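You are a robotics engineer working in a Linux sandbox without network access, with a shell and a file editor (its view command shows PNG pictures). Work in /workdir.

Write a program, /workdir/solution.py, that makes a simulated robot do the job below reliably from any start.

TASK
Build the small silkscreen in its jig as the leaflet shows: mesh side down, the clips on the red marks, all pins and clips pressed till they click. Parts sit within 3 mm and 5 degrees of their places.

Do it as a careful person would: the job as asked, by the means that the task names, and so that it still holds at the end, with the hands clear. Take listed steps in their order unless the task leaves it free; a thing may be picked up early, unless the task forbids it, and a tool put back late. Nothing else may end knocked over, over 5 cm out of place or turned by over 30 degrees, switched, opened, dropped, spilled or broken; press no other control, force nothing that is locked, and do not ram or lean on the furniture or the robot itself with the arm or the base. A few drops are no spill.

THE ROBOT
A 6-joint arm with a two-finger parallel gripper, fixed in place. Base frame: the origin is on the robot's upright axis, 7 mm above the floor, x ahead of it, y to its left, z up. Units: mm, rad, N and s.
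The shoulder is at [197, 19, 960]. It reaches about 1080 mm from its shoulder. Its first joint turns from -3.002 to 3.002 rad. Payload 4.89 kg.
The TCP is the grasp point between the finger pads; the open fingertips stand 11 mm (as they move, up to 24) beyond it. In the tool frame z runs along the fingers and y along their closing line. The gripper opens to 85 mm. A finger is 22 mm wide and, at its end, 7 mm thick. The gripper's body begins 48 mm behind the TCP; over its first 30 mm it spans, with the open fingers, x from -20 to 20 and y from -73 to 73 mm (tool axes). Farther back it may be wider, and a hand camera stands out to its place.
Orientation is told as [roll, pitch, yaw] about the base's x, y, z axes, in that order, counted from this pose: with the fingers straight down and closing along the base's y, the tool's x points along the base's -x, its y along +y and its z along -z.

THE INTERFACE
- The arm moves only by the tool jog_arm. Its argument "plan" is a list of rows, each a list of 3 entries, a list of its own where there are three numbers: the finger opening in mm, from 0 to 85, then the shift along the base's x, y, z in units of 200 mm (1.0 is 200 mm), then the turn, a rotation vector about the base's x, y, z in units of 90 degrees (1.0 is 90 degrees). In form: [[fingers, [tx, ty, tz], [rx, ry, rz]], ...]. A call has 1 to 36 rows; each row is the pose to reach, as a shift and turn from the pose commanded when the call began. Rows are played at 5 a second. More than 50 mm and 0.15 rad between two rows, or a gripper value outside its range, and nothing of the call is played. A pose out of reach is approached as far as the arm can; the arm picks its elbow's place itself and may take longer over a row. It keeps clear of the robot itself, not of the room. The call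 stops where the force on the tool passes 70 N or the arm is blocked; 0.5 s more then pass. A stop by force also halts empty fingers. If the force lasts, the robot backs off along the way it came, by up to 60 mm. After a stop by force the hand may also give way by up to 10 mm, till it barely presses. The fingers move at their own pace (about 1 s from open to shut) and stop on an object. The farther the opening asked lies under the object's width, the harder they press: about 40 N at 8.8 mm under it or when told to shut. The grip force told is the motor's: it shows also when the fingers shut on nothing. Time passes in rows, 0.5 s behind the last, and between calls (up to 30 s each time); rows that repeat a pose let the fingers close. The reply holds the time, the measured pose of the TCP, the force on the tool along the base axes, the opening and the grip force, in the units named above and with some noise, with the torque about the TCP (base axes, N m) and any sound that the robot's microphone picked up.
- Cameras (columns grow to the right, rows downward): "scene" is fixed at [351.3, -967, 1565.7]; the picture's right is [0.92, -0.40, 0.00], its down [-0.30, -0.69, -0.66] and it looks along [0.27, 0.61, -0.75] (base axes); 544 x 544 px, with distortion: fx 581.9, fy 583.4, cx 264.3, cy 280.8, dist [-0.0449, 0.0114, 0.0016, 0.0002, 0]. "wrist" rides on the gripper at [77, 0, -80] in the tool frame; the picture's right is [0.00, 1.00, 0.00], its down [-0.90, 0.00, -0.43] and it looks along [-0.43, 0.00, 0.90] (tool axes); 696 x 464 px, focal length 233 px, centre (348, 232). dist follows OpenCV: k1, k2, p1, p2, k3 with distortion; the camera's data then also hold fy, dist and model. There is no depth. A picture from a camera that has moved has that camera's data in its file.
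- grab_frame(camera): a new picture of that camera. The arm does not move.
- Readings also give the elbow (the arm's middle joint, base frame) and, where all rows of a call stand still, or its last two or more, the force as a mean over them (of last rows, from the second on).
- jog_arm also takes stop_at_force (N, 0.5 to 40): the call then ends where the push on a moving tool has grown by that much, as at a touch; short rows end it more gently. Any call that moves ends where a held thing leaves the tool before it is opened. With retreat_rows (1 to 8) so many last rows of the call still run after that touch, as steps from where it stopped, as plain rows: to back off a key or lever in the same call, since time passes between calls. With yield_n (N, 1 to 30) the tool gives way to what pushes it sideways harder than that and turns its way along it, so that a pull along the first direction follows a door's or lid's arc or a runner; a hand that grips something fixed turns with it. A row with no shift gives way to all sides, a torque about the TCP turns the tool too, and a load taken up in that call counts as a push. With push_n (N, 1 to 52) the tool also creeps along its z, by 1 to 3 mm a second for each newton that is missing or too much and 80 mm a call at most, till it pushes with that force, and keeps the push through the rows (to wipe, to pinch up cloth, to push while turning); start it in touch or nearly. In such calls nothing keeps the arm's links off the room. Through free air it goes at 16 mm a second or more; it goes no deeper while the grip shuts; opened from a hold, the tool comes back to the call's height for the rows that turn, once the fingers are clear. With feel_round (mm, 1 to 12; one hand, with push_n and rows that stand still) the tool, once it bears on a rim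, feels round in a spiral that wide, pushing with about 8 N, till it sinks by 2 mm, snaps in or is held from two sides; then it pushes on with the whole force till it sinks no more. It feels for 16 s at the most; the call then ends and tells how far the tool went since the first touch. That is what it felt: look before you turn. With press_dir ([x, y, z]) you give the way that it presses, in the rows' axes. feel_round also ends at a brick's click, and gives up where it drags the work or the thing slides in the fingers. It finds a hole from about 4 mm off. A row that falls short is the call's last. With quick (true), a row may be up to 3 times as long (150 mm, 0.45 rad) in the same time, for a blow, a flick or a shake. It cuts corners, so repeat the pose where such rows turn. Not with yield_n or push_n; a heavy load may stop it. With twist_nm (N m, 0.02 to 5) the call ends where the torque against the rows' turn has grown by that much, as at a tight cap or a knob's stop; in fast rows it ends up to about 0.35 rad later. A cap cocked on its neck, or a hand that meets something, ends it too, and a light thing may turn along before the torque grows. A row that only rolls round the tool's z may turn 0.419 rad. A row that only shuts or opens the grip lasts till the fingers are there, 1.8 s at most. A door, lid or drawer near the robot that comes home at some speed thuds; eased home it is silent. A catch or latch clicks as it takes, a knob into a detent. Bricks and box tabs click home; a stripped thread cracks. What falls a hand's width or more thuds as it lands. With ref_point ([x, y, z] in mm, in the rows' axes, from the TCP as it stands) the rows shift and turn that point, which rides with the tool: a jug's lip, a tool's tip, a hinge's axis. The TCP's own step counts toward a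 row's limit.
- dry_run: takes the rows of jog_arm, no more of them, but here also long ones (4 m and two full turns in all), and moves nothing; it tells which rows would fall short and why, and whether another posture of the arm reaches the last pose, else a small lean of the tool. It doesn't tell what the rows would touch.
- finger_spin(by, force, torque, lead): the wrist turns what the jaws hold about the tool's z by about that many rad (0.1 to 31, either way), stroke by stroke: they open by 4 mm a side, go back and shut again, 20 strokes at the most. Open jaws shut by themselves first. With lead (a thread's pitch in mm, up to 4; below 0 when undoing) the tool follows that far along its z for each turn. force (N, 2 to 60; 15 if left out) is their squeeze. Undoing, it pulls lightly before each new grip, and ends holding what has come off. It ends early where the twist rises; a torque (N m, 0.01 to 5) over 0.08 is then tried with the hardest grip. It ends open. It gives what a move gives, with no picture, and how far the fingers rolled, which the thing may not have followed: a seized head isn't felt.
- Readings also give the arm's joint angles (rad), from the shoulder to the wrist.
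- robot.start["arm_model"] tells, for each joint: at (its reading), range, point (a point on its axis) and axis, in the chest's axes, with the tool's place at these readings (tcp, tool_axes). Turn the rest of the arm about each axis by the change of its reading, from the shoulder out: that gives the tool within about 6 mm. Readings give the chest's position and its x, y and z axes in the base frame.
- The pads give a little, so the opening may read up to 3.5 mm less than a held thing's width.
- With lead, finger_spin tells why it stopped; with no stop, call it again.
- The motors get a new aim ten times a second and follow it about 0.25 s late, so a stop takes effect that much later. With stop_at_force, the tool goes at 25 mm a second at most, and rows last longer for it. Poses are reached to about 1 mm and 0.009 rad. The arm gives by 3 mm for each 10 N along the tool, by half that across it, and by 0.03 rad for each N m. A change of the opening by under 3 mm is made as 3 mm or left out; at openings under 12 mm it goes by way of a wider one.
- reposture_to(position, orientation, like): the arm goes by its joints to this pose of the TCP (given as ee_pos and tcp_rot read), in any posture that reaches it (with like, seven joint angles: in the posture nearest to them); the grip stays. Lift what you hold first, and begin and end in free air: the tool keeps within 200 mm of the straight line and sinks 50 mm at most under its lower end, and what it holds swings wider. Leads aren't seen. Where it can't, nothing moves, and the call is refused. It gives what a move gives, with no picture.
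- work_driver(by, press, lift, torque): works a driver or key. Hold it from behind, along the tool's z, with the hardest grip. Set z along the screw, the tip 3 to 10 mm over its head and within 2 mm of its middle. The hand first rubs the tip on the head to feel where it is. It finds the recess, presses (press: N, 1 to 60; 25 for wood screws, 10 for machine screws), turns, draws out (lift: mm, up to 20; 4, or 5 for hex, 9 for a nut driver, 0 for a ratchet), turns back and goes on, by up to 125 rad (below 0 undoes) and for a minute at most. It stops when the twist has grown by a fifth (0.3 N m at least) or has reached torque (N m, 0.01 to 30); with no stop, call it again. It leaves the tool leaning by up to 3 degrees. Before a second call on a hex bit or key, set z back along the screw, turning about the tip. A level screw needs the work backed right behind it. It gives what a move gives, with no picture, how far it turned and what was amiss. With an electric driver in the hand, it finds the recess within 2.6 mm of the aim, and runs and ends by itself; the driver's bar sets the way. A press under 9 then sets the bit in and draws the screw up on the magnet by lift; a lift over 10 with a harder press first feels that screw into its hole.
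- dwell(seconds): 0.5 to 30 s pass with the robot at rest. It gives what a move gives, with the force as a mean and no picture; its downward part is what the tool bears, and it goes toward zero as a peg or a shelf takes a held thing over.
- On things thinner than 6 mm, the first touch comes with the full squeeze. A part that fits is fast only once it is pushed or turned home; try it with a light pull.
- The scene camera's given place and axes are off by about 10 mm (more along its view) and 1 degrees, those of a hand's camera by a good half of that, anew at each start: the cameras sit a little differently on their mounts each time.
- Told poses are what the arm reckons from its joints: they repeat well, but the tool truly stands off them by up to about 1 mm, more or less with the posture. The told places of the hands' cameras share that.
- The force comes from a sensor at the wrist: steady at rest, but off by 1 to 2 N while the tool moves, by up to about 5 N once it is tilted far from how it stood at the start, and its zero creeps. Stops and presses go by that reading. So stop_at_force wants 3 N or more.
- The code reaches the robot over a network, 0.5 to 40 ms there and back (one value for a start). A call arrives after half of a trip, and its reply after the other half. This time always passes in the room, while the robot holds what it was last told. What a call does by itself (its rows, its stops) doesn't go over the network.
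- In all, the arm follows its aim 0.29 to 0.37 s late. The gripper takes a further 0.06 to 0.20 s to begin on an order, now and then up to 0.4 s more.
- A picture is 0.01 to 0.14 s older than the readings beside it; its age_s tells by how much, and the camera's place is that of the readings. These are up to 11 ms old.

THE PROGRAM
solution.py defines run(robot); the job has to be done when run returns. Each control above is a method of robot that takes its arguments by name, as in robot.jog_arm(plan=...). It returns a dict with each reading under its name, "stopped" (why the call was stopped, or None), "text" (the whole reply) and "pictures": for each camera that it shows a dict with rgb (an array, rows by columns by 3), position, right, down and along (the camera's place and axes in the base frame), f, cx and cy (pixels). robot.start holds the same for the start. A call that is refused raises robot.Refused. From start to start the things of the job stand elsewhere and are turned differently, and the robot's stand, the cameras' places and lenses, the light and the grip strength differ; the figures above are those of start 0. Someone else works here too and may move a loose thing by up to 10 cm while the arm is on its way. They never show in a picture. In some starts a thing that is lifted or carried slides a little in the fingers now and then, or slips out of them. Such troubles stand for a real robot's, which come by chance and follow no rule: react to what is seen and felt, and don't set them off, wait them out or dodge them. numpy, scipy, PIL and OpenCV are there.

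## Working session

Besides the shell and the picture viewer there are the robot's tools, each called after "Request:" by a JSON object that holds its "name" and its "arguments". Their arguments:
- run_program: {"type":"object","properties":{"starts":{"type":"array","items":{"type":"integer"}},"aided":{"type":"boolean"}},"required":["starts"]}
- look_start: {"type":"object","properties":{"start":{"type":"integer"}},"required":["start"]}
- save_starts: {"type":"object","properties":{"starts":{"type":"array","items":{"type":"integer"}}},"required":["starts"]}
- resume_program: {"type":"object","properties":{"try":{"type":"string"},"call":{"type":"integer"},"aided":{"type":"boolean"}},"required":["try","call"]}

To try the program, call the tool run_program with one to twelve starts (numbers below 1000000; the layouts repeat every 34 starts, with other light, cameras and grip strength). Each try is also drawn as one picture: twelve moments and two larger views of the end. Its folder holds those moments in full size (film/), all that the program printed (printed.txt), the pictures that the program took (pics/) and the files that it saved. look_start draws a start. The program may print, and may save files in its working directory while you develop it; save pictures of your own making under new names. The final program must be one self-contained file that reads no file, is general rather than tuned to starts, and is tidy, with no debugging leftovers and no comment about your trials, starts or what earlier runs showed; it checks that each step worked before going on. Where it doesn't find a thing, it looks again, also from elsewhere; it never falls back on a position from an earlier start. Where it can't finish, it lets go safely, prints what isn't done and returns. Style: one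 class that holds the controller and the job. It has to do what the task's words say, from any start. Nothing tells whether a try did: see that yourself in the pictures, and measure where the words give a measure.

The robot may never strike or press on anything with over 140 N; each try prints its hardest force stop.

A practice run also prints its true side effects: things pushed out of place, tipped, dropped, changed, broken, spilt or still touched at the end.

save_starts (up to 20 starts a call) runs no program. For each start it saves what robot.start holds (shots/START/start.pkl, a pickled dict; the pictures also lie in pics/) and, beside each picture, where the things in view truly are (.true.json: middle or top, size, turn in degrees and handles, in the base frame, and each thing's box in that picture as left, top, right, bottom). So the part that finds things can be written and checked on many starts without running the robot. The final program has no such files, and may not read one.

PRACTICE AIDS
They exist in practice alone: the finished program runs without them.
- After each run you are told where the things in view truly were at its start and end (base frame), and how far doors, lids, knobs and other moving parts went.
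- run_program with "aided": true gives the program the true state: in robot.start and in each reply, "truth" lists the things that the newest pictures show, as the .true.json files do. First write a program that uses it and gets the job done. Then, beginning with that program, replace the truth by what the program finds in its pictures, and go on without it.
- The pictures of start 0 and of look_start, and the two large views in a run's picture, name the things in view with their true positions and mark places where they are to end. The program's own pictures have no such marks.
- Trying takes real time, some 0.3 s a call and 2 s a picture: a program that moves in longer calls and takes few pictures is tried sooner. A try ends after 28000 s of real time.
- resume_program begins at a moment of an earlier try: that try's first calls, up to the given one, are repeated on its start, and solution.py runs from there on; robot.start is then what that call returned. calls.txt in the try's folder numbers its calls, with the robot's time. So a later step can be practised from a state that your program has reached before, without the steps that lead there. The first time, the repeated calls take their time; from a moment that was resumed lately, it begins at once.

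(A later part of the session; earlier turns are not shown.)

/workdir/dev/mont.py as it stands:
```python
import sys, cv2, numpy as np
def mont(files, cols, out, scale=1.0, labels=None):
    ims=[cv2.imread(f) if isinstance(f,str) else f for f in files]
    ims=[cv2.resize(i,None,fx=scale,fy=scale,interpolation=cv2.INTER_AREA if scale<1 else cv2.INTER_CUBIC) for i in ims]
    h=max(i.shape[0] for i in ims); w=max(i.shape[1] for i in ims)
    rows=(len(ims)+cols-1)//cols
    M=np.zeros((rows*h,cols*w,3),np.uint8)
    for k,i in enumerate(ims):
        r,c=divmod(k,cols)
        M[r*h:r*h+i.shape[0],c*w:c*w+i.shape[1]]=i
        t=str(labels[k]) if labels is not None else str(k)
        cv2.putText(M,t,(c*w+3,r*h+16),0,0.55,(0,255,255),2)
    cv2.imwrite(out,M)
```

View /workdir/view/a.png

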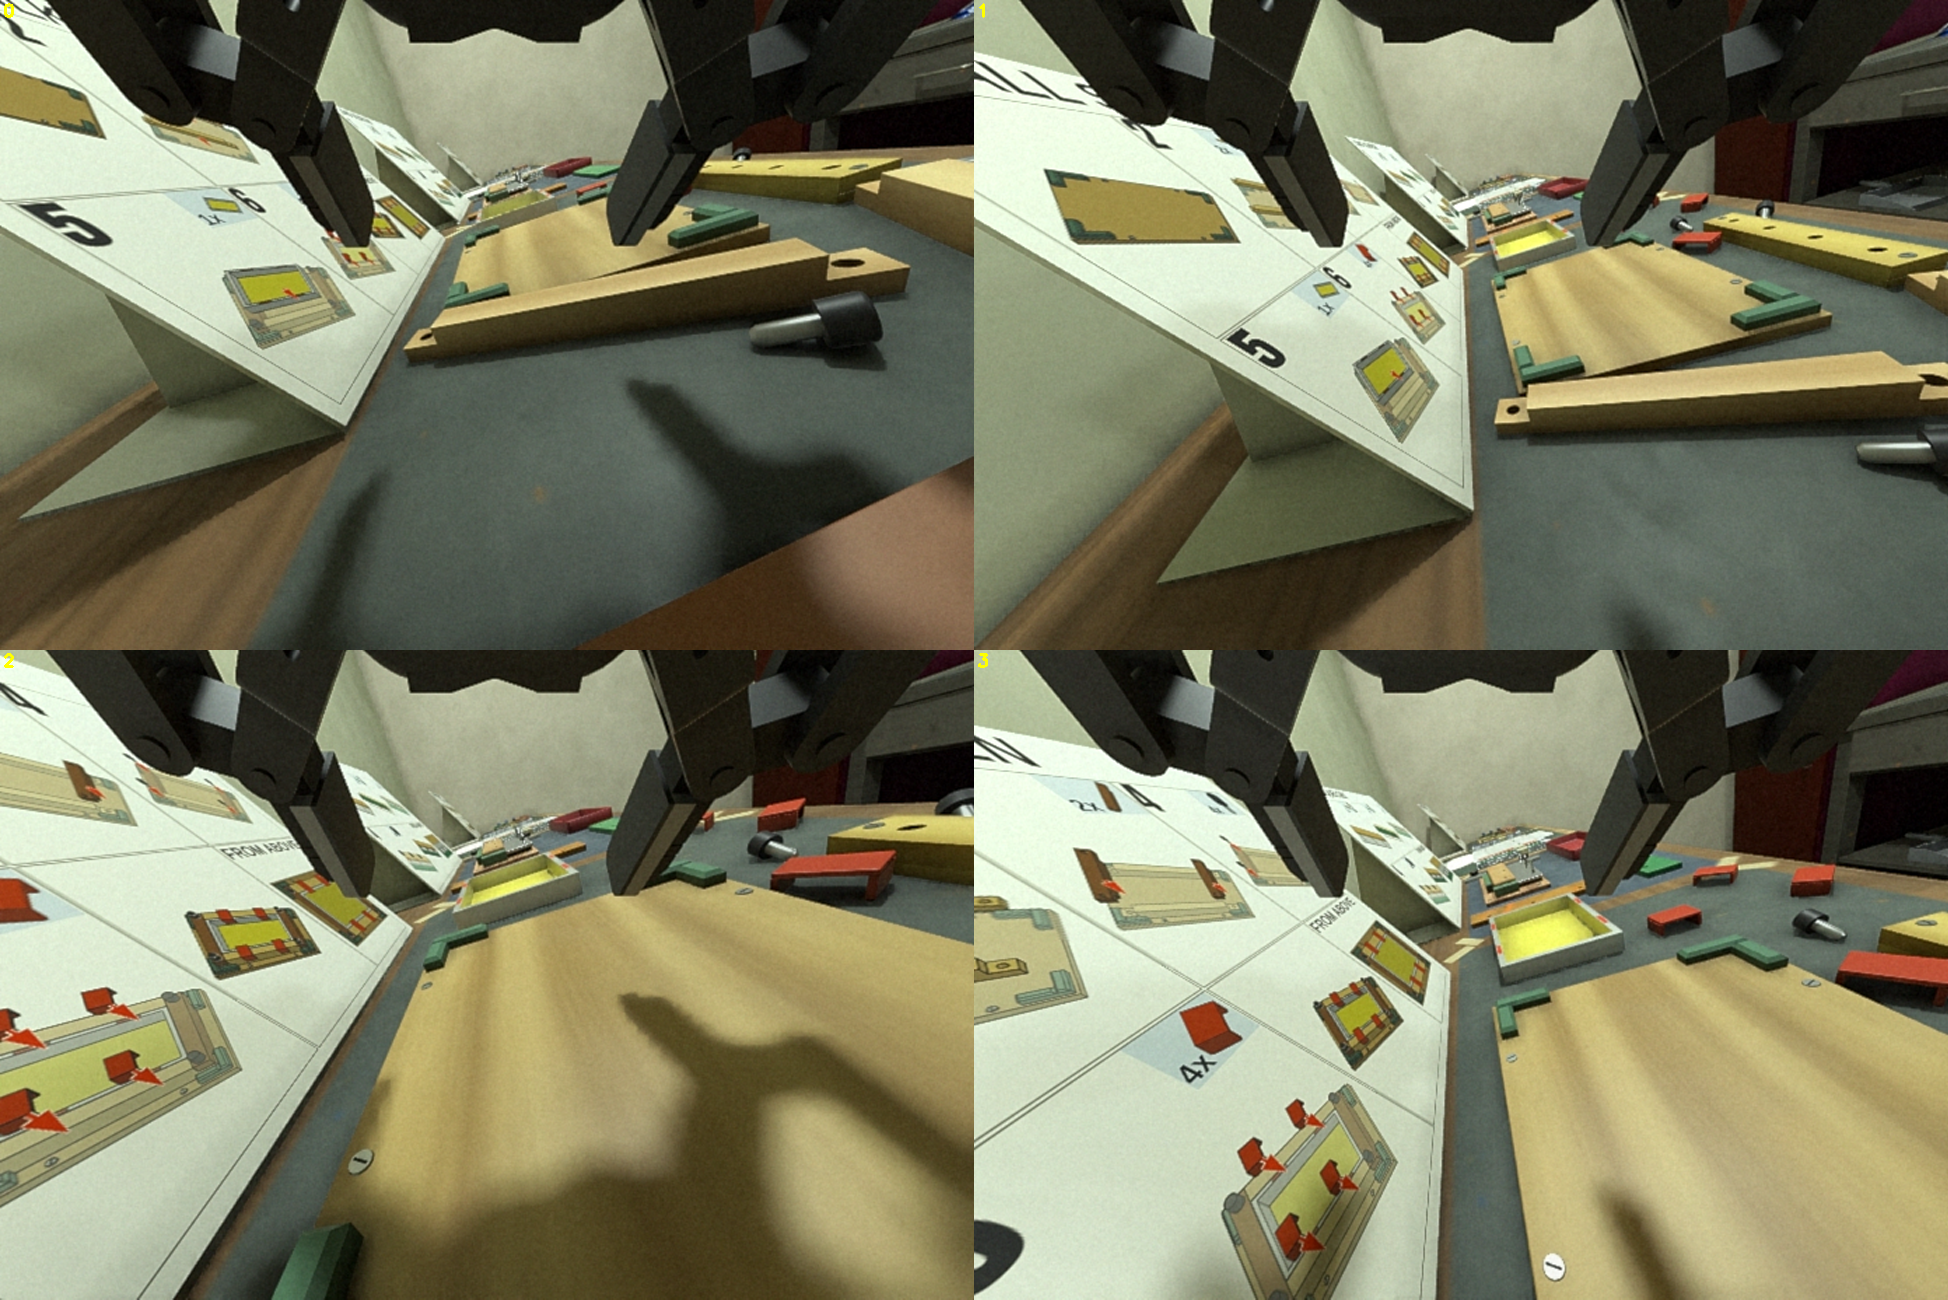

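View /workdir/view/b.png

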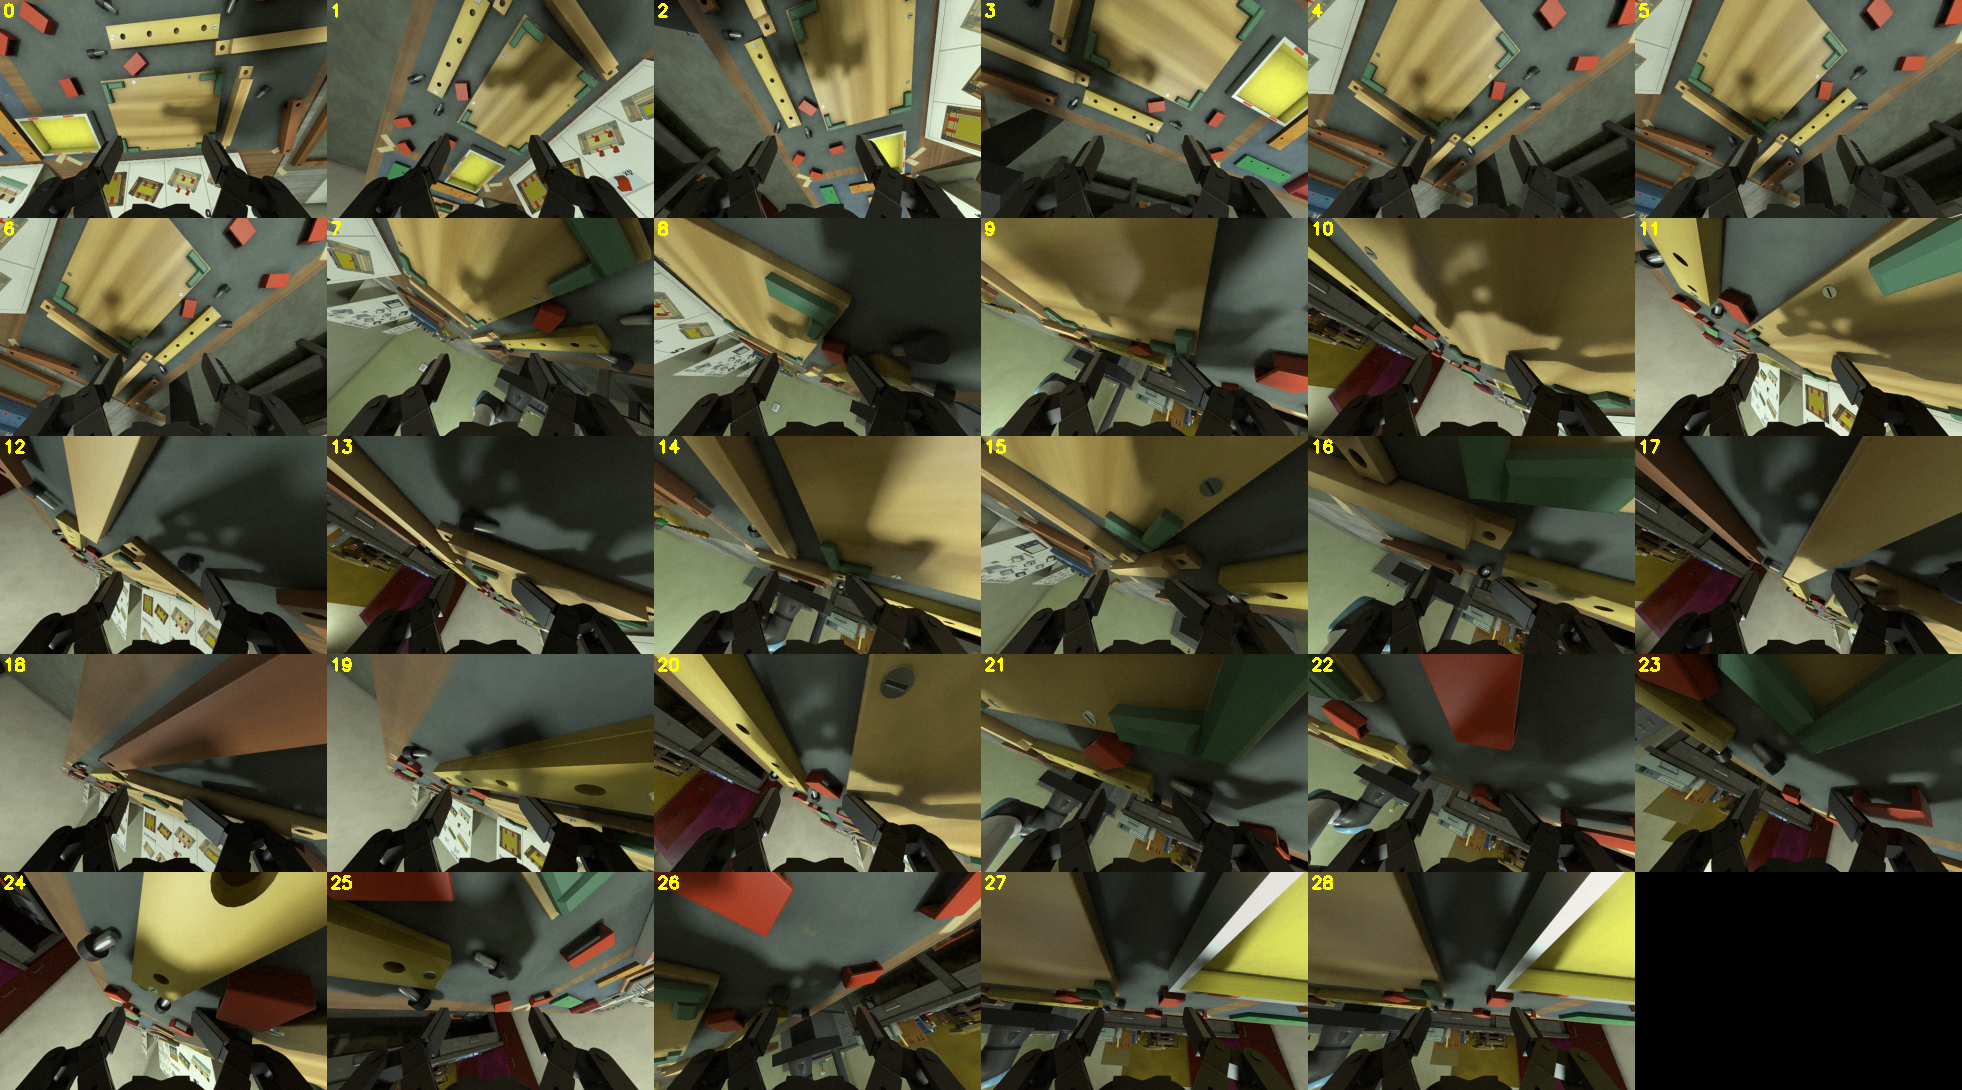

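View /workdir/view/c.png

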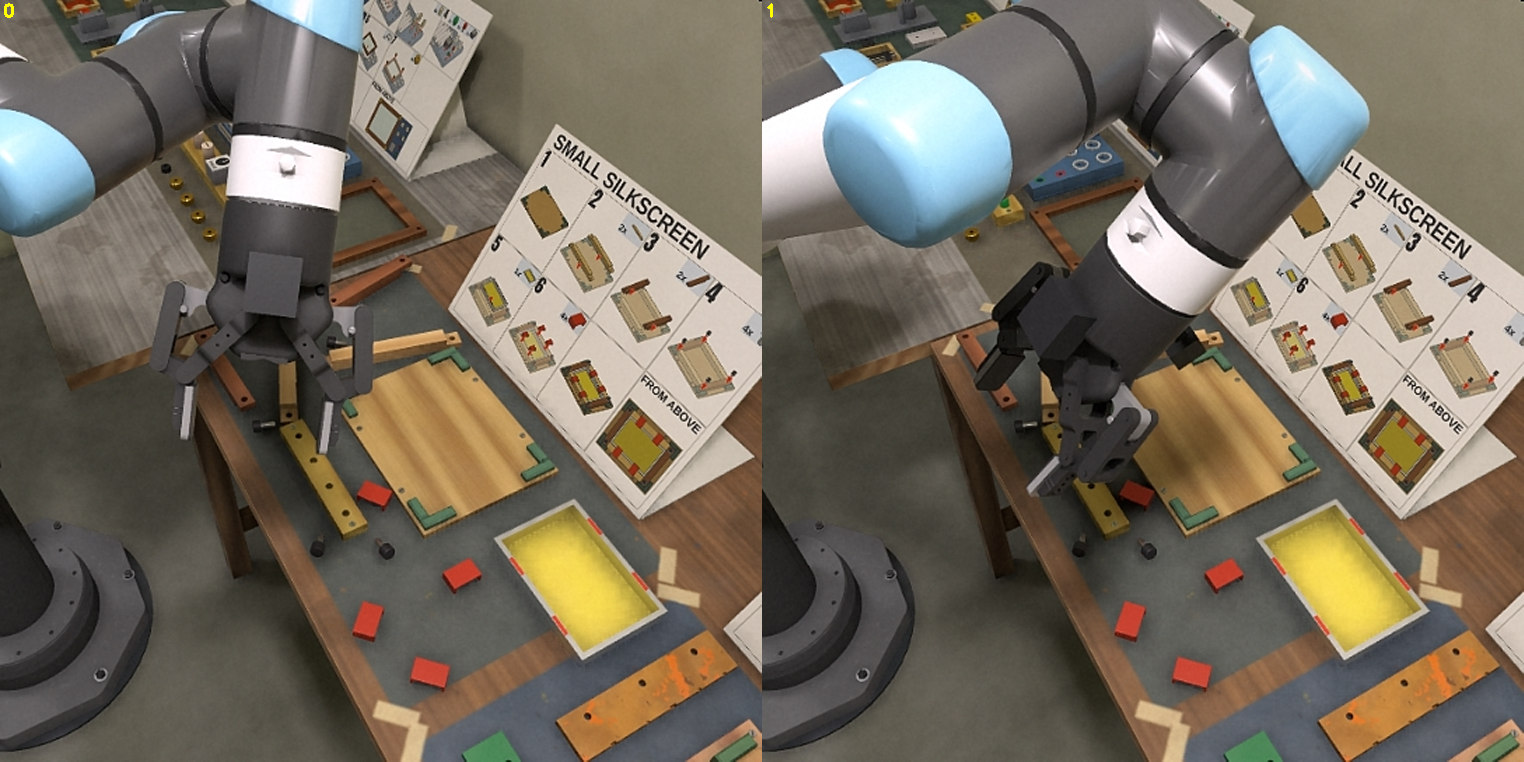

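```bash
cd /workdir; cat > dev/t1.py <<'E'
import pickle,glob,numpy as np,cv2,re
from scipy.spatial.transform import Rotation as Rot
DOWN=np.diag([-1.,1,-1])
def ik(p,R):
    z=R[:,2]; W=p-242*z-np.array([60,0,960.])
    d=np.hypot(W[0],W[1]); q1=np.arctan2(W[1],W[0])-np.arcsin(134/d)
    r=np.array([np.cos(q1),np.sin(q1),0]); l=np.array([-np.sin(q1),np.cos(q1),0])
    e=np.cross(z,l); e/=np.linalg.norm(e)
    A=W-100*e; rho,h=A@r,A[2]; D=np.hypot(rho,h)
    q3=np.arccos(np.clip((D*D-425**2-392**2)/(2*425*392),-1,1))
    q2=np.arctan2(rho,h)-np.arctan2(392*np.sin(q3),425+392*np.cos(q3))
    q4=q2+q3+np.pi/2-np.arctan2(e@r,e[2])
    q5=np.arccos(z@l)
    q6=np.arctan2(e@R[:,1],-e@R[:,0])
    return np.array([q1,q2,q3,q4,q5,q6]),D
for s in (0,1,7):
    d=pickle.load(open(f'shots/{s}/start.pkl','rb'))
    print(ik(np.array(d['ee_pos']),Rot.from_euler('xyz',d['tcp_rot']).as_matrix()@DOWN),d['joint angles'])
print(ik(np.array([640.6, -399.2, 1000.3]),Rot.from_euler('xyz',[0,-.447,0]).as_matrix()@DOWN),[-0.916, 0.374, 0.0, 1.632, 2.29, 1.22, -0.866])
print(ik(np.array([725.1, -630.3, 809.9]),DOWN),[-0.906, 1.349, 0.0, 0.225, 1.573, 1.571, -0.906])
ims=[]
for n in (33,34):
    v=pickle.load(open(f'runs/005_start0/v{n}.pkl','rb')); c=v['pic']
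    im=cv2.resize(c['rgb'][:,:,::-1],None,fx=3,fy=3,interpolation=cv2.INTER_CUBIC)
    def pr(P):
        X=(v['p']+v['R']@np.array(P,float)-c['position']); X=np.array([X@c['right'],X@c['down'],X@c['along']])
        u,_=cv2.projectPoints(X[None],np.zeros(3),np.zeros(3),np.array([[c['f'],0,c['cx']],[0,c['fy'],c['cy']],[0,0,1]]),c['dist']); return tuple(int(3*a) for a in u.ravel())
    for P,col in [((77,0,-80),(0,0,255)),((-77,0,-80),(255,0,0)),((-60,0,-120),(255,255,0)),((0,42.5,11),(0,255,0)),((0,-42.5,11),(0,255,0)),((0,0,-138),(255,0,255))]:
        cv2.circle(im,pr(P),4,col,-1)
    ims.append(im[300:1150,200:1150])
cv2.imwrite('view/a.png',(np.hstack(ims)/255.)**0.7*255)
E
python3 dev/t1.py; cat runs/005_start0/printed.txt | head
```

```text
(array([-1.43080236, -0.04633839,  1.84340702,  1.79706862,  1.57079633,
       -1.42880236]), np.float64(494.546279268144)) [-1.431, -0.047, 0.0, 1.843, 1.798, 1.571, -1.429]
(array([ 0.13227835, -0.29622347,  2.06965217,  1.7734287 ,  1.57079633,
        0.13227835]), np.float64(418.18545950172575)) [0.133, -0.297, 0.0, 2.07, 1.773, 1.571, 0.133]
(array([-0.76288295,  0.01815694,  1.80128782,  1.82082967,  1.57223925,
       -0.76488395]), np.float64(508.10180645838795)) [-0.763, 0.019, 0.0, 1.799, 1.819, 1.573, -0.764]
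(array([-0.91528769,  0.37365067,  1.63216459,  2.29010094,  1.22103808,
       -0.8647287 ]), np.float64(560.2266745834377)) [-0.916, 0.374, 0.0, 1.632, 2.29, 1.22, -0.866]
(array([-0.90530431,  1.34774427,  0.22844242,  1.5761867 ,  1.57079633,
       -0.90530431]), np.float64(811.6850165977884)) [-0.906, 1.349, 0.0, 0.225, 1.573, 1.571, -0.906][ WARN:0@0.426] global loadsave.cpp:1063 imwrite_ Unsupported depth image for selected encoder is fallbacked to CV_8U.
```

View /workdir/view/a.png

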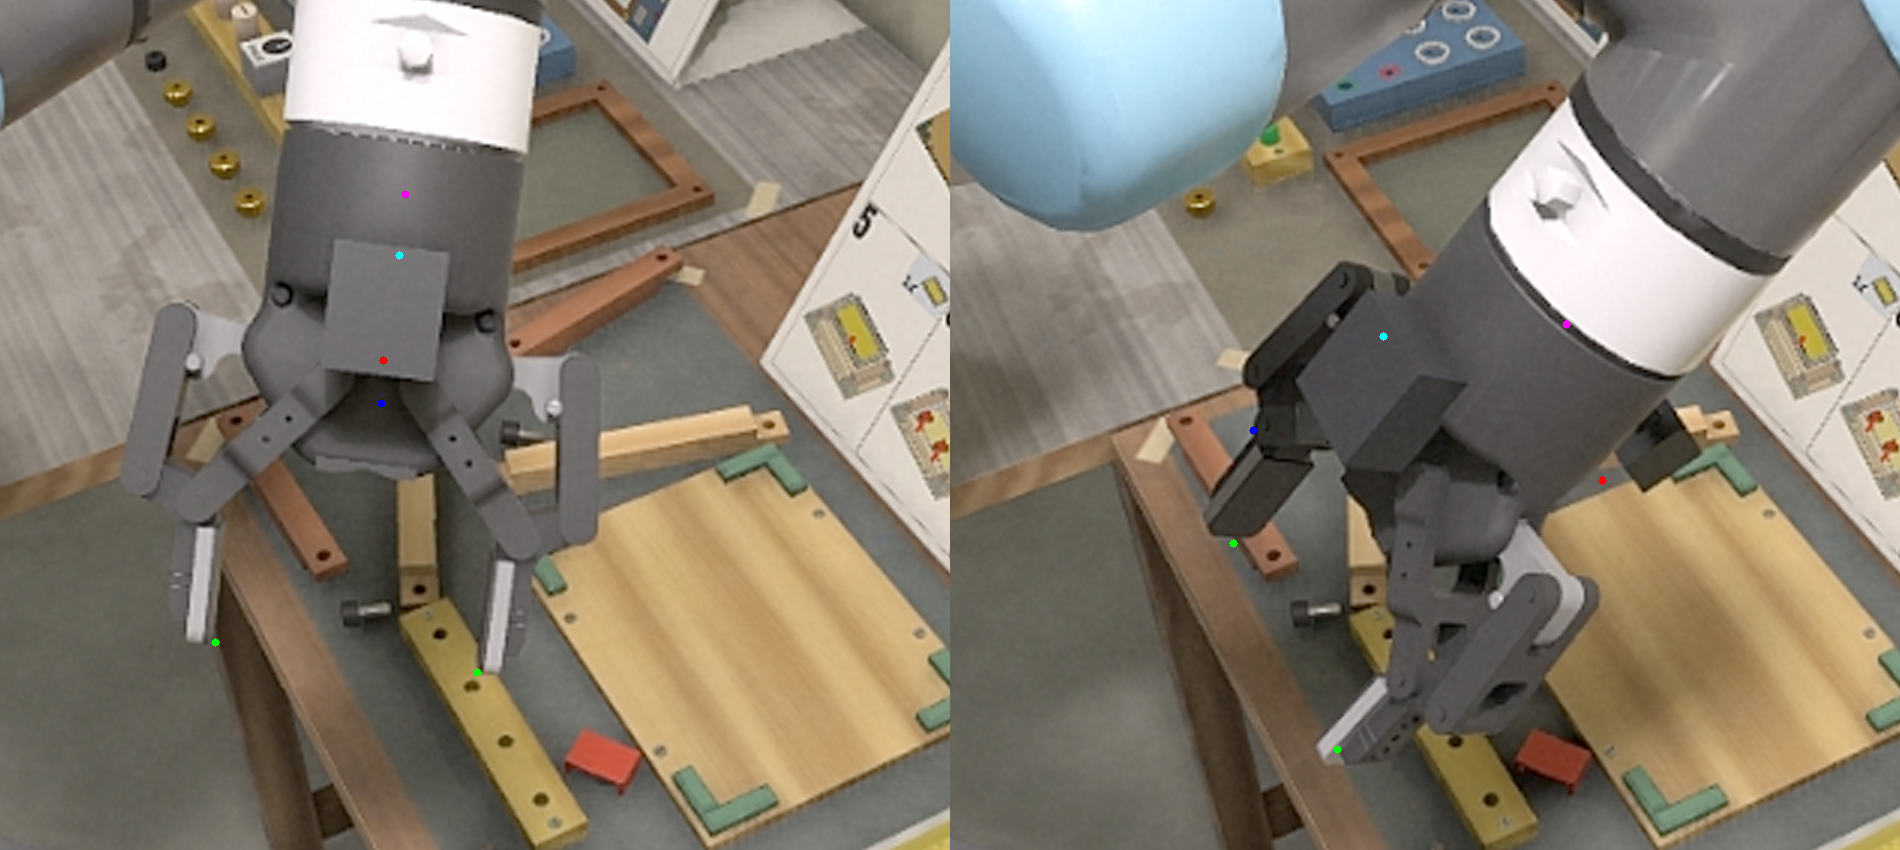

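```bash
cd /workdir; cat > dev/base.py <<'E'
import numpy as np, cv2, pickle, time, os
from scipy.spatial.transform import Rotation as Rot
DOWN = np.diag([-1.0, 1.0, -1.0])
def rot(v): return Rot.from_rotvec(np.asarray(v, float)).as_matrix()
def rvec(R): return Rot.from_matrix(R).as_rotvec()
def rz(a): return rot([0, 0, a])
def wrap(a): return (a + np.pi) % (2 * np.pi) - np.pi
def tool(yaw, pitch=0.0, roll=0.0):
    return rz(yaw) @ rot([0, -pitch, 0]) @ rot([roll, 0, 0]) @ DOWN
def ik(p,R):
    z=R[:,2]; W=p-242*z-np.array([60,0,960.])
    d=np.hypot(W[0],W[1]); q1=np.arctan2(W[1],W[0])-np.arcsin(134/d)
    r=np.array([np.cos(q1),np.sin(q1),0]); l=np.array([-np.sin(q1),np.cos(q1),0])
    e=np.cross(z,l); e/=np.linalg.norm(e)
    A=W-100*e; rho,h=A@r,A[2]; D=np.hypot(rho,h)
    q3=np.arccos(np.clip((D*D-425**2-392**2)/(2*425*392),-1,1))
    q2=np.arctan2(rho,h)-np.arctan2(392*np.sin(q3),425+392*np.cos(q3))
    q4=q2+q3+np.pi/2-np.arctan2(e@r,e[2])
    return np.array([q1,q2,q3,q4,np.arccos(z@l),np.arctan2(e@R[:,1],-e@R[:,0])]),D
def split(p, R):
    ax = np.cross([0, 0, -1.0], R[:, 2]); n = np.linalg.norm(ax)
    t = ax / max(n, 1e-9) * np.arctan2(n, -R[2, 2])
    Y = rot(-t) @ R @ DOWN; yaw = np.arctan2(Y[1, 0], Y[0, 0])
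    q = ik(p, R)[0]; ref = q[0] - q[5]
    return t, ref + wrap(yaw - ref)
class Arm:
    def __init__(s, robot):
        s.r = robot; s.take(robot.start); s.g = 85.0; s.n = 0
    def take(s, o):
        s.o = o
        if 'ee_pos' in o:
            s.p = np.array(o['ee_pos'], float); s.R = Rot.from_euler('xyz', o['tcp_rot']).as_matrix() @ DOWN
        return o
    def move(s, p, R=None, g=None, step=45.0, turn=0.13, hold=0, **kw):
        R = s.R if R is None else R; p = np.asarray(p, float)
        s.g = g = s.g if g is None else g
        q, D = ik(p, R)
        if D > 811 or abs(q[5]) > 3.0: print('unreachable', p, q, D); return None
        while True:
            t0, y0 = split(s.p, s.R); t1, y1 = split(p, R)
            n = max(1, int(np.ceil(max(np.linalg.norm(p - s.p) / step, (np.linalg.norm(t1 - t0) + abs(y1 - y0)) / turn))))
            m = min(n, 36 - hold, int(2.8 * n / max(np.linalg.norm(t1 - t0) + abs(y1 - y0), 1e-6)))
            plan = []
            for k in range(1, m + 1):
                f = k / n
                Rk = rot(t0 + f * (t1 - t0)) @ rz(y0 + f * (y1 - y0)) @ DOWN
                plan.append([float(g), ((p - s.p) * f / 200).tolist(), (rvec(Rk @ s.R.T) / (np.pi / 2)).tolist()])
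            if m == n: plan += [plan[-1]] * hold
            o = s.take(s.r.jog_arm(plan=plan, **kw))
            if o['stopped']: print('stopped', o['stopped']); return o
            if m == n: return o
    def grip(s, g, hold=0, **kw):
        s.g = g
        return s.take(s.r.jog_arm(plan=[[float(g), [0, 0, 0], [0, 0, 0]]] * (1 + hold), **kw))
    def snap(s, cam='wrist', tag=''):
        o = s.r.grab_frame(camera=cam)
        pic = o['pictures'][cam]
        rec = dict(pic=pic, p=s.p.copy(), R=s.R.copy(), tag=tag, o={k: v for k, v in o.items() if k != 'pictures'}, g=s.o.get('width'))
        pickle.dump(rec, open('v%02d.pkl' % s.n, 'wb')); s.n += 1
        return pic
    def brief(s): return ' | '.join(l for l in s.o['text'].split('\n') if not l.startswith(('chest', 'elbow', 'joint')))
E
cat > dev/x2.py <<'E'
def run(robot):
    a = Arm(robot)
    np.set_printoptions(precision=4, suppress=True)
    a.move([560, -400, 1000], tool(0.0, 0.0)); print(a.brief())
    for k in range(2): a.take(robot.dwell(seconds=0.5)); print(a.brief())
    def look(x, y, h, yaw, pitch=0.0, off=40.0):
        R = tool(yaw, pitch)
        cam = np.array([x, y, 733.0 + h]) - rz(yaw) @ np.array([off, 0, 0])
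        p = cam - R @ np.array([77.0, 0, -80.0])
        if a.move([p[0], p[1], max(p[2], 790)], R) is None: return
        a.move(p, R, hold=1); a.snap(); print(a.n - 1, a.p - p, rvec(a.R @ R.T))
    for yaw in (0.9, 0, -0.9, -1.8, -2.6): look(610, -400, 230, yaw)
    look(610, -400, 230, -1.5, 0.4, 100); look(610, -400, 230, -1.5, -0.44, 0); look(610, -400, 230, 0, -0.44, 0)
    for yaw in (1.0, 0, -1.57, -2.6): look(620, -490, 135, yaw)
    for yaw in (-2.6, -1.57, 0, 1.0): look(600, -290, 135, yaw)
    for yaw in (1.0, 0, -1.57): look(500, -290, 130, yaw)
    for yaw in (-1.57, 0, 1.0): look(525, -490, 125, yaw)
    for yaw in (0.5, -0.7, -1.57): look(520, -610, 125, yaw)
    look(520, -620, 75, -2.2, 0.8, 100)
    look(520, -620, 75, -0.7, 0.8, 100)
    look(690, -620, 135, -0.7, 0.1, 60)
    look(690, -620, 135, -1.4, 0.1, 60)
    a.move([600, -400, 900], tool(0.0, 0.0))
    for y in (-300, -470):
        for x, z in ((810, 830), (860, 920)):
            a.move([x - 80, y, z + 20], tool(0.1, 0.5)); a.move([x - 20, y, z], tool(0.1, 0.5)); a.snap(); a.move([x - 80, y, z + 20], tool(0.1, 0.5))
    a.move([680, -400, 850], tool(0.0, 0.0), g=0)
    a.move([680, -400, 775], tool(0.0, 0.0), hold=3); print(a.brief())
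    for step in (1.0, 3.0, 10.0):
        a.move([680, -400, 750], tool(0.0, 0.0), step=step, stop_at_force=4.0); print(step, a.brief())
        a.take(robot.dwell(seconds=0.5)); print(a.brief())
        a.move([680, -400, 775], tool(0.0, 0.0)); print(a.brief())
    a.move([680, -400, 800], tool(0.0, 0.0))
    a.move([570, -570, 800], tool(0.0, 0.0))
    a.move([570, -570, 765], tool(0.0, 0.0))
    a.move([570, -570, 750], tool(0.0, 0.0), step=1.0, stop_at_force=4.0); print(a.brief())
    for f in (5, 15, 30, 45):
        a.grip(0, hold=10, push_n=f); print(f, a.brief())
    a.move([570, -570, 800], tool(0.0, 0.0)); print(a.brief())
    print(robot.dry_run(plan=[[0, [2, 0, 0], [0, 0, 0]]]))
E
cat dev/base.py dev/x2.py > solution.py
```

```text
(no output)
```

Request:
{"name": "run_program", "arguments": {"starts": [0], "aided": true}}

```text
start 0: the program ran to its end; ended at 158 s after 128 calls; force stops 0; side effects: none; picture: runs/006_start0/film.png
truly, at the start (base frame, mm): long frame bar middle [687.0, -241.0, 743.0], turned -1.0 degrees; short frame bar middle [470.0, -180.0, 743.0], turned -83.0 degrees; long frame bar middle [541.0, -201.0, 743.0], turned 96.0 degrees; short frame bar middle [724.0, -95.0, 743.0], turned -162.0 degrees; yellow mesh panel middle [739.0, -644.0, 743.0], turned -86.0 degrees; corner pin middle [493.0, -485.0, 740.0], turned 90.0 degrees; corner pin middle [490.0, -292.0, 741.0], turned 164.0 degrees; corner pin middle [634.0, -189.0, 740.0], turned -22.0 degrees; corner pin middle [558.0, -518.0, 740.0], turned 99.0 degrees; red frame clip middle [509.0, -599.0, 741.0], turned -42.0 degrees; red frame clip middle [578.0, -451.0, 741.0], turned -140.0 degrees; red frame clip middle [541.0, -676.0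, 741.0], turned 50.0 degrees; red frame clip middle [621.0, -587.0, 741.0], turned -82.0 degrees
truly, at the end (base frame, mm): long frame bar middle [687.0, -241.0, 743.0], turned -1.0 degrees; short frame bar middle [470.0, -180.0, 743.0], turned -83.0 degrees; long frame bar middle [541.0, -201.0, 743.0], turned 96.0 degrees; short frame bar middle [724.0, -95.0, 743.0], turned -162.0 degrees; yellow mesh panel middle [739.0, -644.0, 743.0], turned -86.0 degrees; corner pin middle [493.0, -485.0, 740.0], turned 90.0 degrees; corner pin middle [558.0, -518.0, 740.0], turned 99.0 degrees; red frame clip middle [509.0, -599.0, 741.0], turned -42.0 degrees; red frame clip middle [578.0, -451.0, 741.0], turned -140.0 degrees; red frame clip middle [541.0, -676.0, 741.0], turned 50.0 degrees; red frame clip middle [621.0, -587.0, 741.0], turned -82.0 degrees; worn rubber middle [736.0, -784.0, 738.0], turned 5.0 degrees; new rubber middle [566.0, -857.0, 738.0], turned -85.0 degrees; silkscreen leaflet middle [927.0, -388.0, 866.0], turned -84.0 degrees
would fall short': 'row 1 (row 1: joint 3 at its end (1 is at the shoulder); short by 181.0 mm and 0.0 rad; no clear posture reaches the last pose from here)', 'truth': [{'name': 'long frame bar', 'centre': [687.0, -241.0, 743.0], 'size': [210.0, 22.0, 20.0], 'yaw': -1.0, 'tilt': 0, 'foot_top_z': [733.0, 753.0]}, {'name': 'short frame bar', 'centre': [470.0, -180.0, 743.0], 'size': [160.0, 22.0, 20.0], 'yaw': -83.0, 'tilt': 0, 'foot_top_z': [733.0, 753.0]}, {'name': 'long frame bar', 'centre': [541.0, -201.0, 743.0], 'size': [210.0, 22.0, 20.0], 'yaw': 96.0, 'tilt': 0, 'foot_top_z': [733.0, 753.0]}, {'name': 'short frame bar', 'centre': [724.0, -95.0, 743.0], 'size': [160.0, 22.0, 20.0], 'yaw': -162.0, 'tilt': 0, 'foot_top_z':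 [733.0, 753.0]}, {'name': 'yellow mesh panel', 'centre': [739.0, -644.0, 743.0], 'size': [164.0, 114.0, 20.0], 'yaw': -86.0, 'tilt': 0, 'foot_top_z': [733.0, 753.0]}, {'name': 'corner pin', 'centre': [493.0, -485.0, 740.0], 'size': [16.0, 16.0, 29.0], 'yaw': 90.0, 'tilt': 76, 'foot_top_z': [728.0, 752.0]}, {'name': 'corner pin', 'centre': [490.0, -292.0, 741.0], 'size': [16.0, 16.0, 29.0], 'yaw': 164.0, 'tilt': 91, 'foot_top_z': [733.0, 750.0]}, {'name': 'corner pin', 'centre': [634.0, -189.0, 740.0], 'size': [16.0, 16.0, 29.0], 'yaw': -22.0, 'tilt': 76, 'foot_top_z': [729.0, 751.0]}, {'name': 'corner pin', 'centre': [558.0, -518.0, 740.0], 'size': [16.0, 16.0, 29.0], 'yaw': 99.0, 'tilt': 76, 'foot_top_z': [729.0, 751.0]}, {'name': 'red frame clip', 'centre': [509.0, -599.0, 741.0], 'size': [24.0, 36.0, 15.0], 'yaw': -42.0, 'tilt': 0, 'foot_top_z': [733.0, 748.0]}, {'name': 'red frame clip', 'centre': [578.0, -451.0, 741.0], 'size': [24.0, 36.0, 15.0], 'yaw': -140.0, 'tilt': 0, 'foot_top_z': [733.0, 748.0]}, {'name': 'red frame clip', 'centre': [541.0, -676.0, 741.0], 'size': [24.0, 36.0, 15.0], 'yaw': 50.0, 'tilt': 0, 'foot_top_z': [733.0, 748.0]}, {'name': 'red frame clip', 'centre': [621.0, -587.0, 741.0], 'size': [24.0, 36.0, 15.0], 'yaw': -82.0, 'tilt': 0, 'foot_top_z': [733.0, 748.0]}, {'name': 'worn rubber', 'centre': [736.0, -784.0, 738.0], 'size': [200.0, 46.0, 9.0], 'yaw': 5.0, 'tilt': 0, 'foot_top_z': [733.0, 742.0]}, {'name': 'new rubber', 'centre': [566.0, -857.0, 738.0], 'size': [200.0, 46.0, 9.0], 'yaw': -85.0, 'tilt': 0, 'foot_top_z': [733.0, 742.0]}, {'name': 'silkscreen leaflet', 'centre': [927.0, -388.0, 866.0], 'size': [420.0, 193.0, 265.0], 'yaw': -84.0, 'tilt': 0, 'foot_top_z': [733.0, 998.0]}], 'pictures': {}}
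```

```bash
cd /workdir; cut -c1-420 runs/006_start0/printed.txt; python3 -c "
import sys,glob,cv2; sys.path.insert(0,'dev')
from mont import mont
f=sorted(glob.glob('runs/006_start0/pics/*wrist.png'))[1:]
print(len(f))
mont([cv2.imread(x)[::-1,::-1].copy() for x in f[-4:]],2,'view/a.png',1.4)
mont(f[:-4],6,'view/b.png',0.47)
"
```

```text
t: 2.2 | ee_pos: [560.4, -399.2, 1000.2] | tcp_rot: [0.0, 0.0, -0.002] | wrist_force: [-0.2, -0.1, -0.4] | moment: [0.01, -0.03, 0.03] | width: 85.3 | gripper_force: 0.0
t: 3.2 | ee_pos: [559.9, -399.5, 1000.2] | tcp_rot: [0.0, 0.0, -0.002] | wrist_force: [0.0, -0.1, -0.6] | mean force: [-0.15, -0.1, -0.64] | moment: [0.0, -0.01, 0.02] | width: 85.3 | gripper_force: 0.0
t: 4.2 | ee_pos: [559.9, -399.4, 1000.2] | tcp_rot: [0.0, 0.0, -0.002] | wrist_force: [0.0, 0.0, -0.6] | mean force: [-0.17, -0.12, -0.65] | moment: [-0.01, 0.0, 0.02] | width: 85.3 | gripper_force: 0.0
0 [ 0.6004  0.1169 -0.3   ] [0.    0.    0.002]
1 [0.  0.2 0.1] [-0.009 -0.003 -0.003]
2 [-0.1996  0.6831 -0.3   ] [ 0.0003 -0.0036  0.005 ]
3 [-0.7935 -0.0676 -0.7   ] [ 0.0032 -0.0038  0.004 ]
4 [-0.3951 -0.4264  0.6   ] [0.0007 0.0027 0.001 ]
5 [-0.5468 -0.13    0.3997] [ 0.0003 -0.0037 -0.0014]
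6 [ 0.3824 -0.2984  0.3775] [-0.003  -0.0002 -0.001 ]
7 [ 0.2093  0.3    -0.6225] [-0.0018  0.004   0.0079]
8 [ 0.6088  0.0656 -0.6   ] [-0.0006  0.0028  0.004 ]
9 [ 0.2 -0.9 -0.3] [ 0.    -0.002  0.   ]
10 [-0.7295 -0.6     0.1   ] [-0.002  0.005 -0.004]
11 [-0.0951  0.0736  0.2   ] [-0.0036  0.0002  0.003 ]
12 [ 0.0049 -0.7264 -0.3   ] [0.0053 0.0009 0.001 ]
13 [ 0.4705 -0.4     0.1   ] [-0.007 -0.005 -0.001]
14 [0.6 0.1 0.3] [0.002 0.    0.004]
15 [ 0.0088  0.2656 -0.1   ] [0.0038 0.0059 0.004 ]
16 [ 0.0088 -0.0344 -0.2   ] [-0.0086  0.0032 -0.005 ]
17 [-0.6 -0.1 -0.3] [-0.002 -0.004  0.003]
18 [ 0.4705  0.3    -0.1   ] [ 0.005 -0.    -0.002]
19 [-0.4295  0.9    -0.8   ] [-0.002  0.003  0.006]
20 [-0.2  0.1 -0.2] [ 0.     0.    -0.002]
21 [0.0088 0.1656 0.3   ] [-0.0001  0.0036 -0.002 ]
22 [ 0.3294  0.7613 -0.4   ] [0.0045 0.0002 0.008 ]
23 [ 0.7008 -0.0639  0.4   ] [0.0026 0.0031 0.002 ]
24 [-0.3295 -0.2    -0.3   ] [-0.005  0.004  0.001]
25 [-0.3059  0.4217 -0.8999] [-0.0005 -0.0057 -0.005 ]
26 [0.46   0.1089 0.7001] [0.001  0.0044 0.0009]
27 [ 0.5834 -0.651   0.3132] [ 0.0015 -0.0013  0.0022]
28 [ 0.1185  0.244  -0.4868] [ 0.0033  0.0046 -0.0034]
t: 126.7 | ee_pos: [680.1, -401.0, 774.8] | tcp_rot: [-0.002, -0.004, -0.002] | wrist_force: [0.0, 0.2, 0.0] | mean force: [0.18, -0.06, -0.29] | moment: [-0.03, -0.01, 0.01] | width: 0.0 | gripper_force: 26.1
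stopped stopped in row 11: the force on the tool changed by as much as was asked; the commanded pose now lies on the row's line, as far along as the tool got
1.0 t: 129.6 | ee_pos: [680.0, -400.1, 765.8] | tcp_rot: [-0.002, -0.004, -0.002] | wrist_force: [0.0, 0.2, -0.4] | moment: [-0.03, -0.01, 0.03] | width: 0.0 | gripper_force: 26.0 | stopped in row 11: the force on the tool changed by as much as was asked; the commanded pose now lies on the row's line, as far along as the tool got
t: 130.6 | ee_pos: [680.1, -400.1, 765.8] | tcp_rot: [-0.002, -0.004, -0.002] | wrist_force: [0.1, 0.1, -0.4] | mean force: [0.07, 0.17, -0.34] | moment: [-0.01, 0.02, 0.03] | width: 0.0 | gripper_force: 26.7
t: 131.4 | ee_pos: [679.8, -400.0, 775.1] | tcp_rot: [0.002, 0.005, -0.002] | wrist_force: [-0.2, -0.1, -0.3] | moment: [0.0, -0.03, 0.0] | width: 0.0 | gripper_force: 26.3
stopped stopped in row 6: the force on the tool changed by as much as was asked; the commanded pose now lies on the row's line, as far along as the tool got
3.0 t: 133.1 | ee_pos: [680.1, -400.3, 765.9] | tcp_rot: [0.002, 0.005, -0.002] | wrist_force: [-0.6, 0.4, 0.0] | moment: [-0.05, -0.06, 0.03] | width: 0.0 | gripper_force: 26.2 | stopped in row 6: the force on the tool changed by as much as was asked; the commanded pose now lies on the row's line, as far along as the tool got
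t: 134.1 | ee_pos: [680.1, -400.3, 765.9] | tcp_rot: [0.002, 0.005, -0.002] | wrist_force: [-0.6, 0.4, -0.1] | mean force: [-0.4, 0.32, 0.08] | moment: [-0.07, -0.07, 0.02] | width: 0.0 | gripper_force: 26.8
t: 134.9 | ee_pos: [679.8, -399.9, 775.0] | tcp_rot: [-0.002, -0.003, 0.009] | wrist_force: [0.0, 0.1, 0.1] | moment: [0.01, -0.01, 0.01] | width: 0.0 | gripper_force: 26.7
stopped stopped in row 3: the force on the tool changed by as much as was asked; the commanded pose now lies on the row's line, as far along as the tool got
10.0 t: 136.3 | ee_pos: [680.0, -399.3, 765.7] | tcp_rot: [-0.002, -0.002, 0.005] | wrist_force: [-0.7, -0.1, 1.1] | moment: [0.04, -0.02, 0.01] | width: 0.0 | gripper_force: 26.2 | stopped in row 3: the force on the tool changed by as much as was asked; the commanded pose now lies on the row's line, as far along as the tool got
t: 137.3 | ee_pos: [680.1, -399.4, 765.7] | tcp_rot: [-0.002, -0.002, 0.005] | wrist_force: [-0.3, -0.4, 0.3] | mean force: [-0.46, -0.21, 0.46] | moment: [0.08, -0.01, 0.01] | width: 0.0 | gripper_force: 26.1
t: 138.2 | ee_pos: [679.5, -400.4, 775.3] | tcp_rot: [0.007, -0.007, -0.003] | wrist_force: [0.4, -0.3, -0.6] | moment: [0.05, 0.06, 0.01] | width: 0.0 | gripper_force: 26.1
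stopped stopped in row 11: the force on the tool changed by as much as was asked; the commanded pose now lies on the row's line, as far along as the tool got
t: 145.9 | ee_pos: [570.1, -570.9, 756.6] | tcp_rot: [0.002, -0.003, -0.004] | wrist_force: [-0.2, 0.7, 0.3] | moment: [-0.1, 0.01, 0.01] | width: 0.0 | gripper_force: 26.3 | stopped in row 11: the force on the tool changed by as much as was asked; the commanded pose now lies on the row's line, as far along as the tool got
5 t: 148.7 | ee_pos: [570.1, -570.9, 756.5] | tcp_rot: [0.002, -0.002, -0.004] | wrist_force: [-0.6, 1.8, 4.4] | mean force: [-0.64, 1.82, 4.83] | moment: [-0.1, 0.06, 0.01] | width: 0.0 | gripper_force: 26.5
15 t: 151.5 | ee_pos: [570.1, -570.9, 756.5] | tcp_rot: [0.0, -0.002, -0.004] | wrist_force: [-2.3, 4.4, 14.5] | mean force: [-2.23, 4.28, 14.05] | moment: [-0.03, 0.12, 0.01] | width: 0.0 | gripper_force: 26.6
30 t: 154.4 | ee_pos: [570.1, -570.9, 756.5] | tcp_rot: [0.0, -0.002, -0.004] | wrist_force: [-4.9, 8.5, 30.6] | mean force: [-4.74, 8.27, 28.93] | moment: [0.12, 0.24, 0.01] | width: 0.0 | gripper_force: 26.7
45 t: 157.2 | ee_pos: [570.1, -570.9, 756.5] | tcp_rot: [-0.001, -0.002, -0.003] | wrist_force: [-7.4, 12.5, 44.7] | mean force: [-7.24, 12.16, 43.62] | moment: [0.19, 0.3, -0.01] | width: 0.0 | gripper_force: 26.2
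t: 158.0 | ee_pos: [569.4, -569.2, 777.1] | tcp_rot: [0.004, 0.0, 0.005] | wrist_force: [-0.1, 0.1, -0.9] | moment: [0.0, -0.02, 0.01] | width: 0.0 | gripper_force: 26.7
{'stopped': None, 'text': 'would fall short: row 1 (row 1: joint 3 at its end (1 is at the shoulder); short by 181.0 mm and 0.0 rad; no clear posture reaches the last pose from here)', 'would fall short': 'row 1 (row 1: joint 3 at its end (1 is at the shoulder); short by 181.0 mm and 0.0 rad; no clear posture reaches the last pose from here)', 'truth': [{'name': 'long frame bar', 'centre': [687.0, -241.0, 743.0], 'si
33
```

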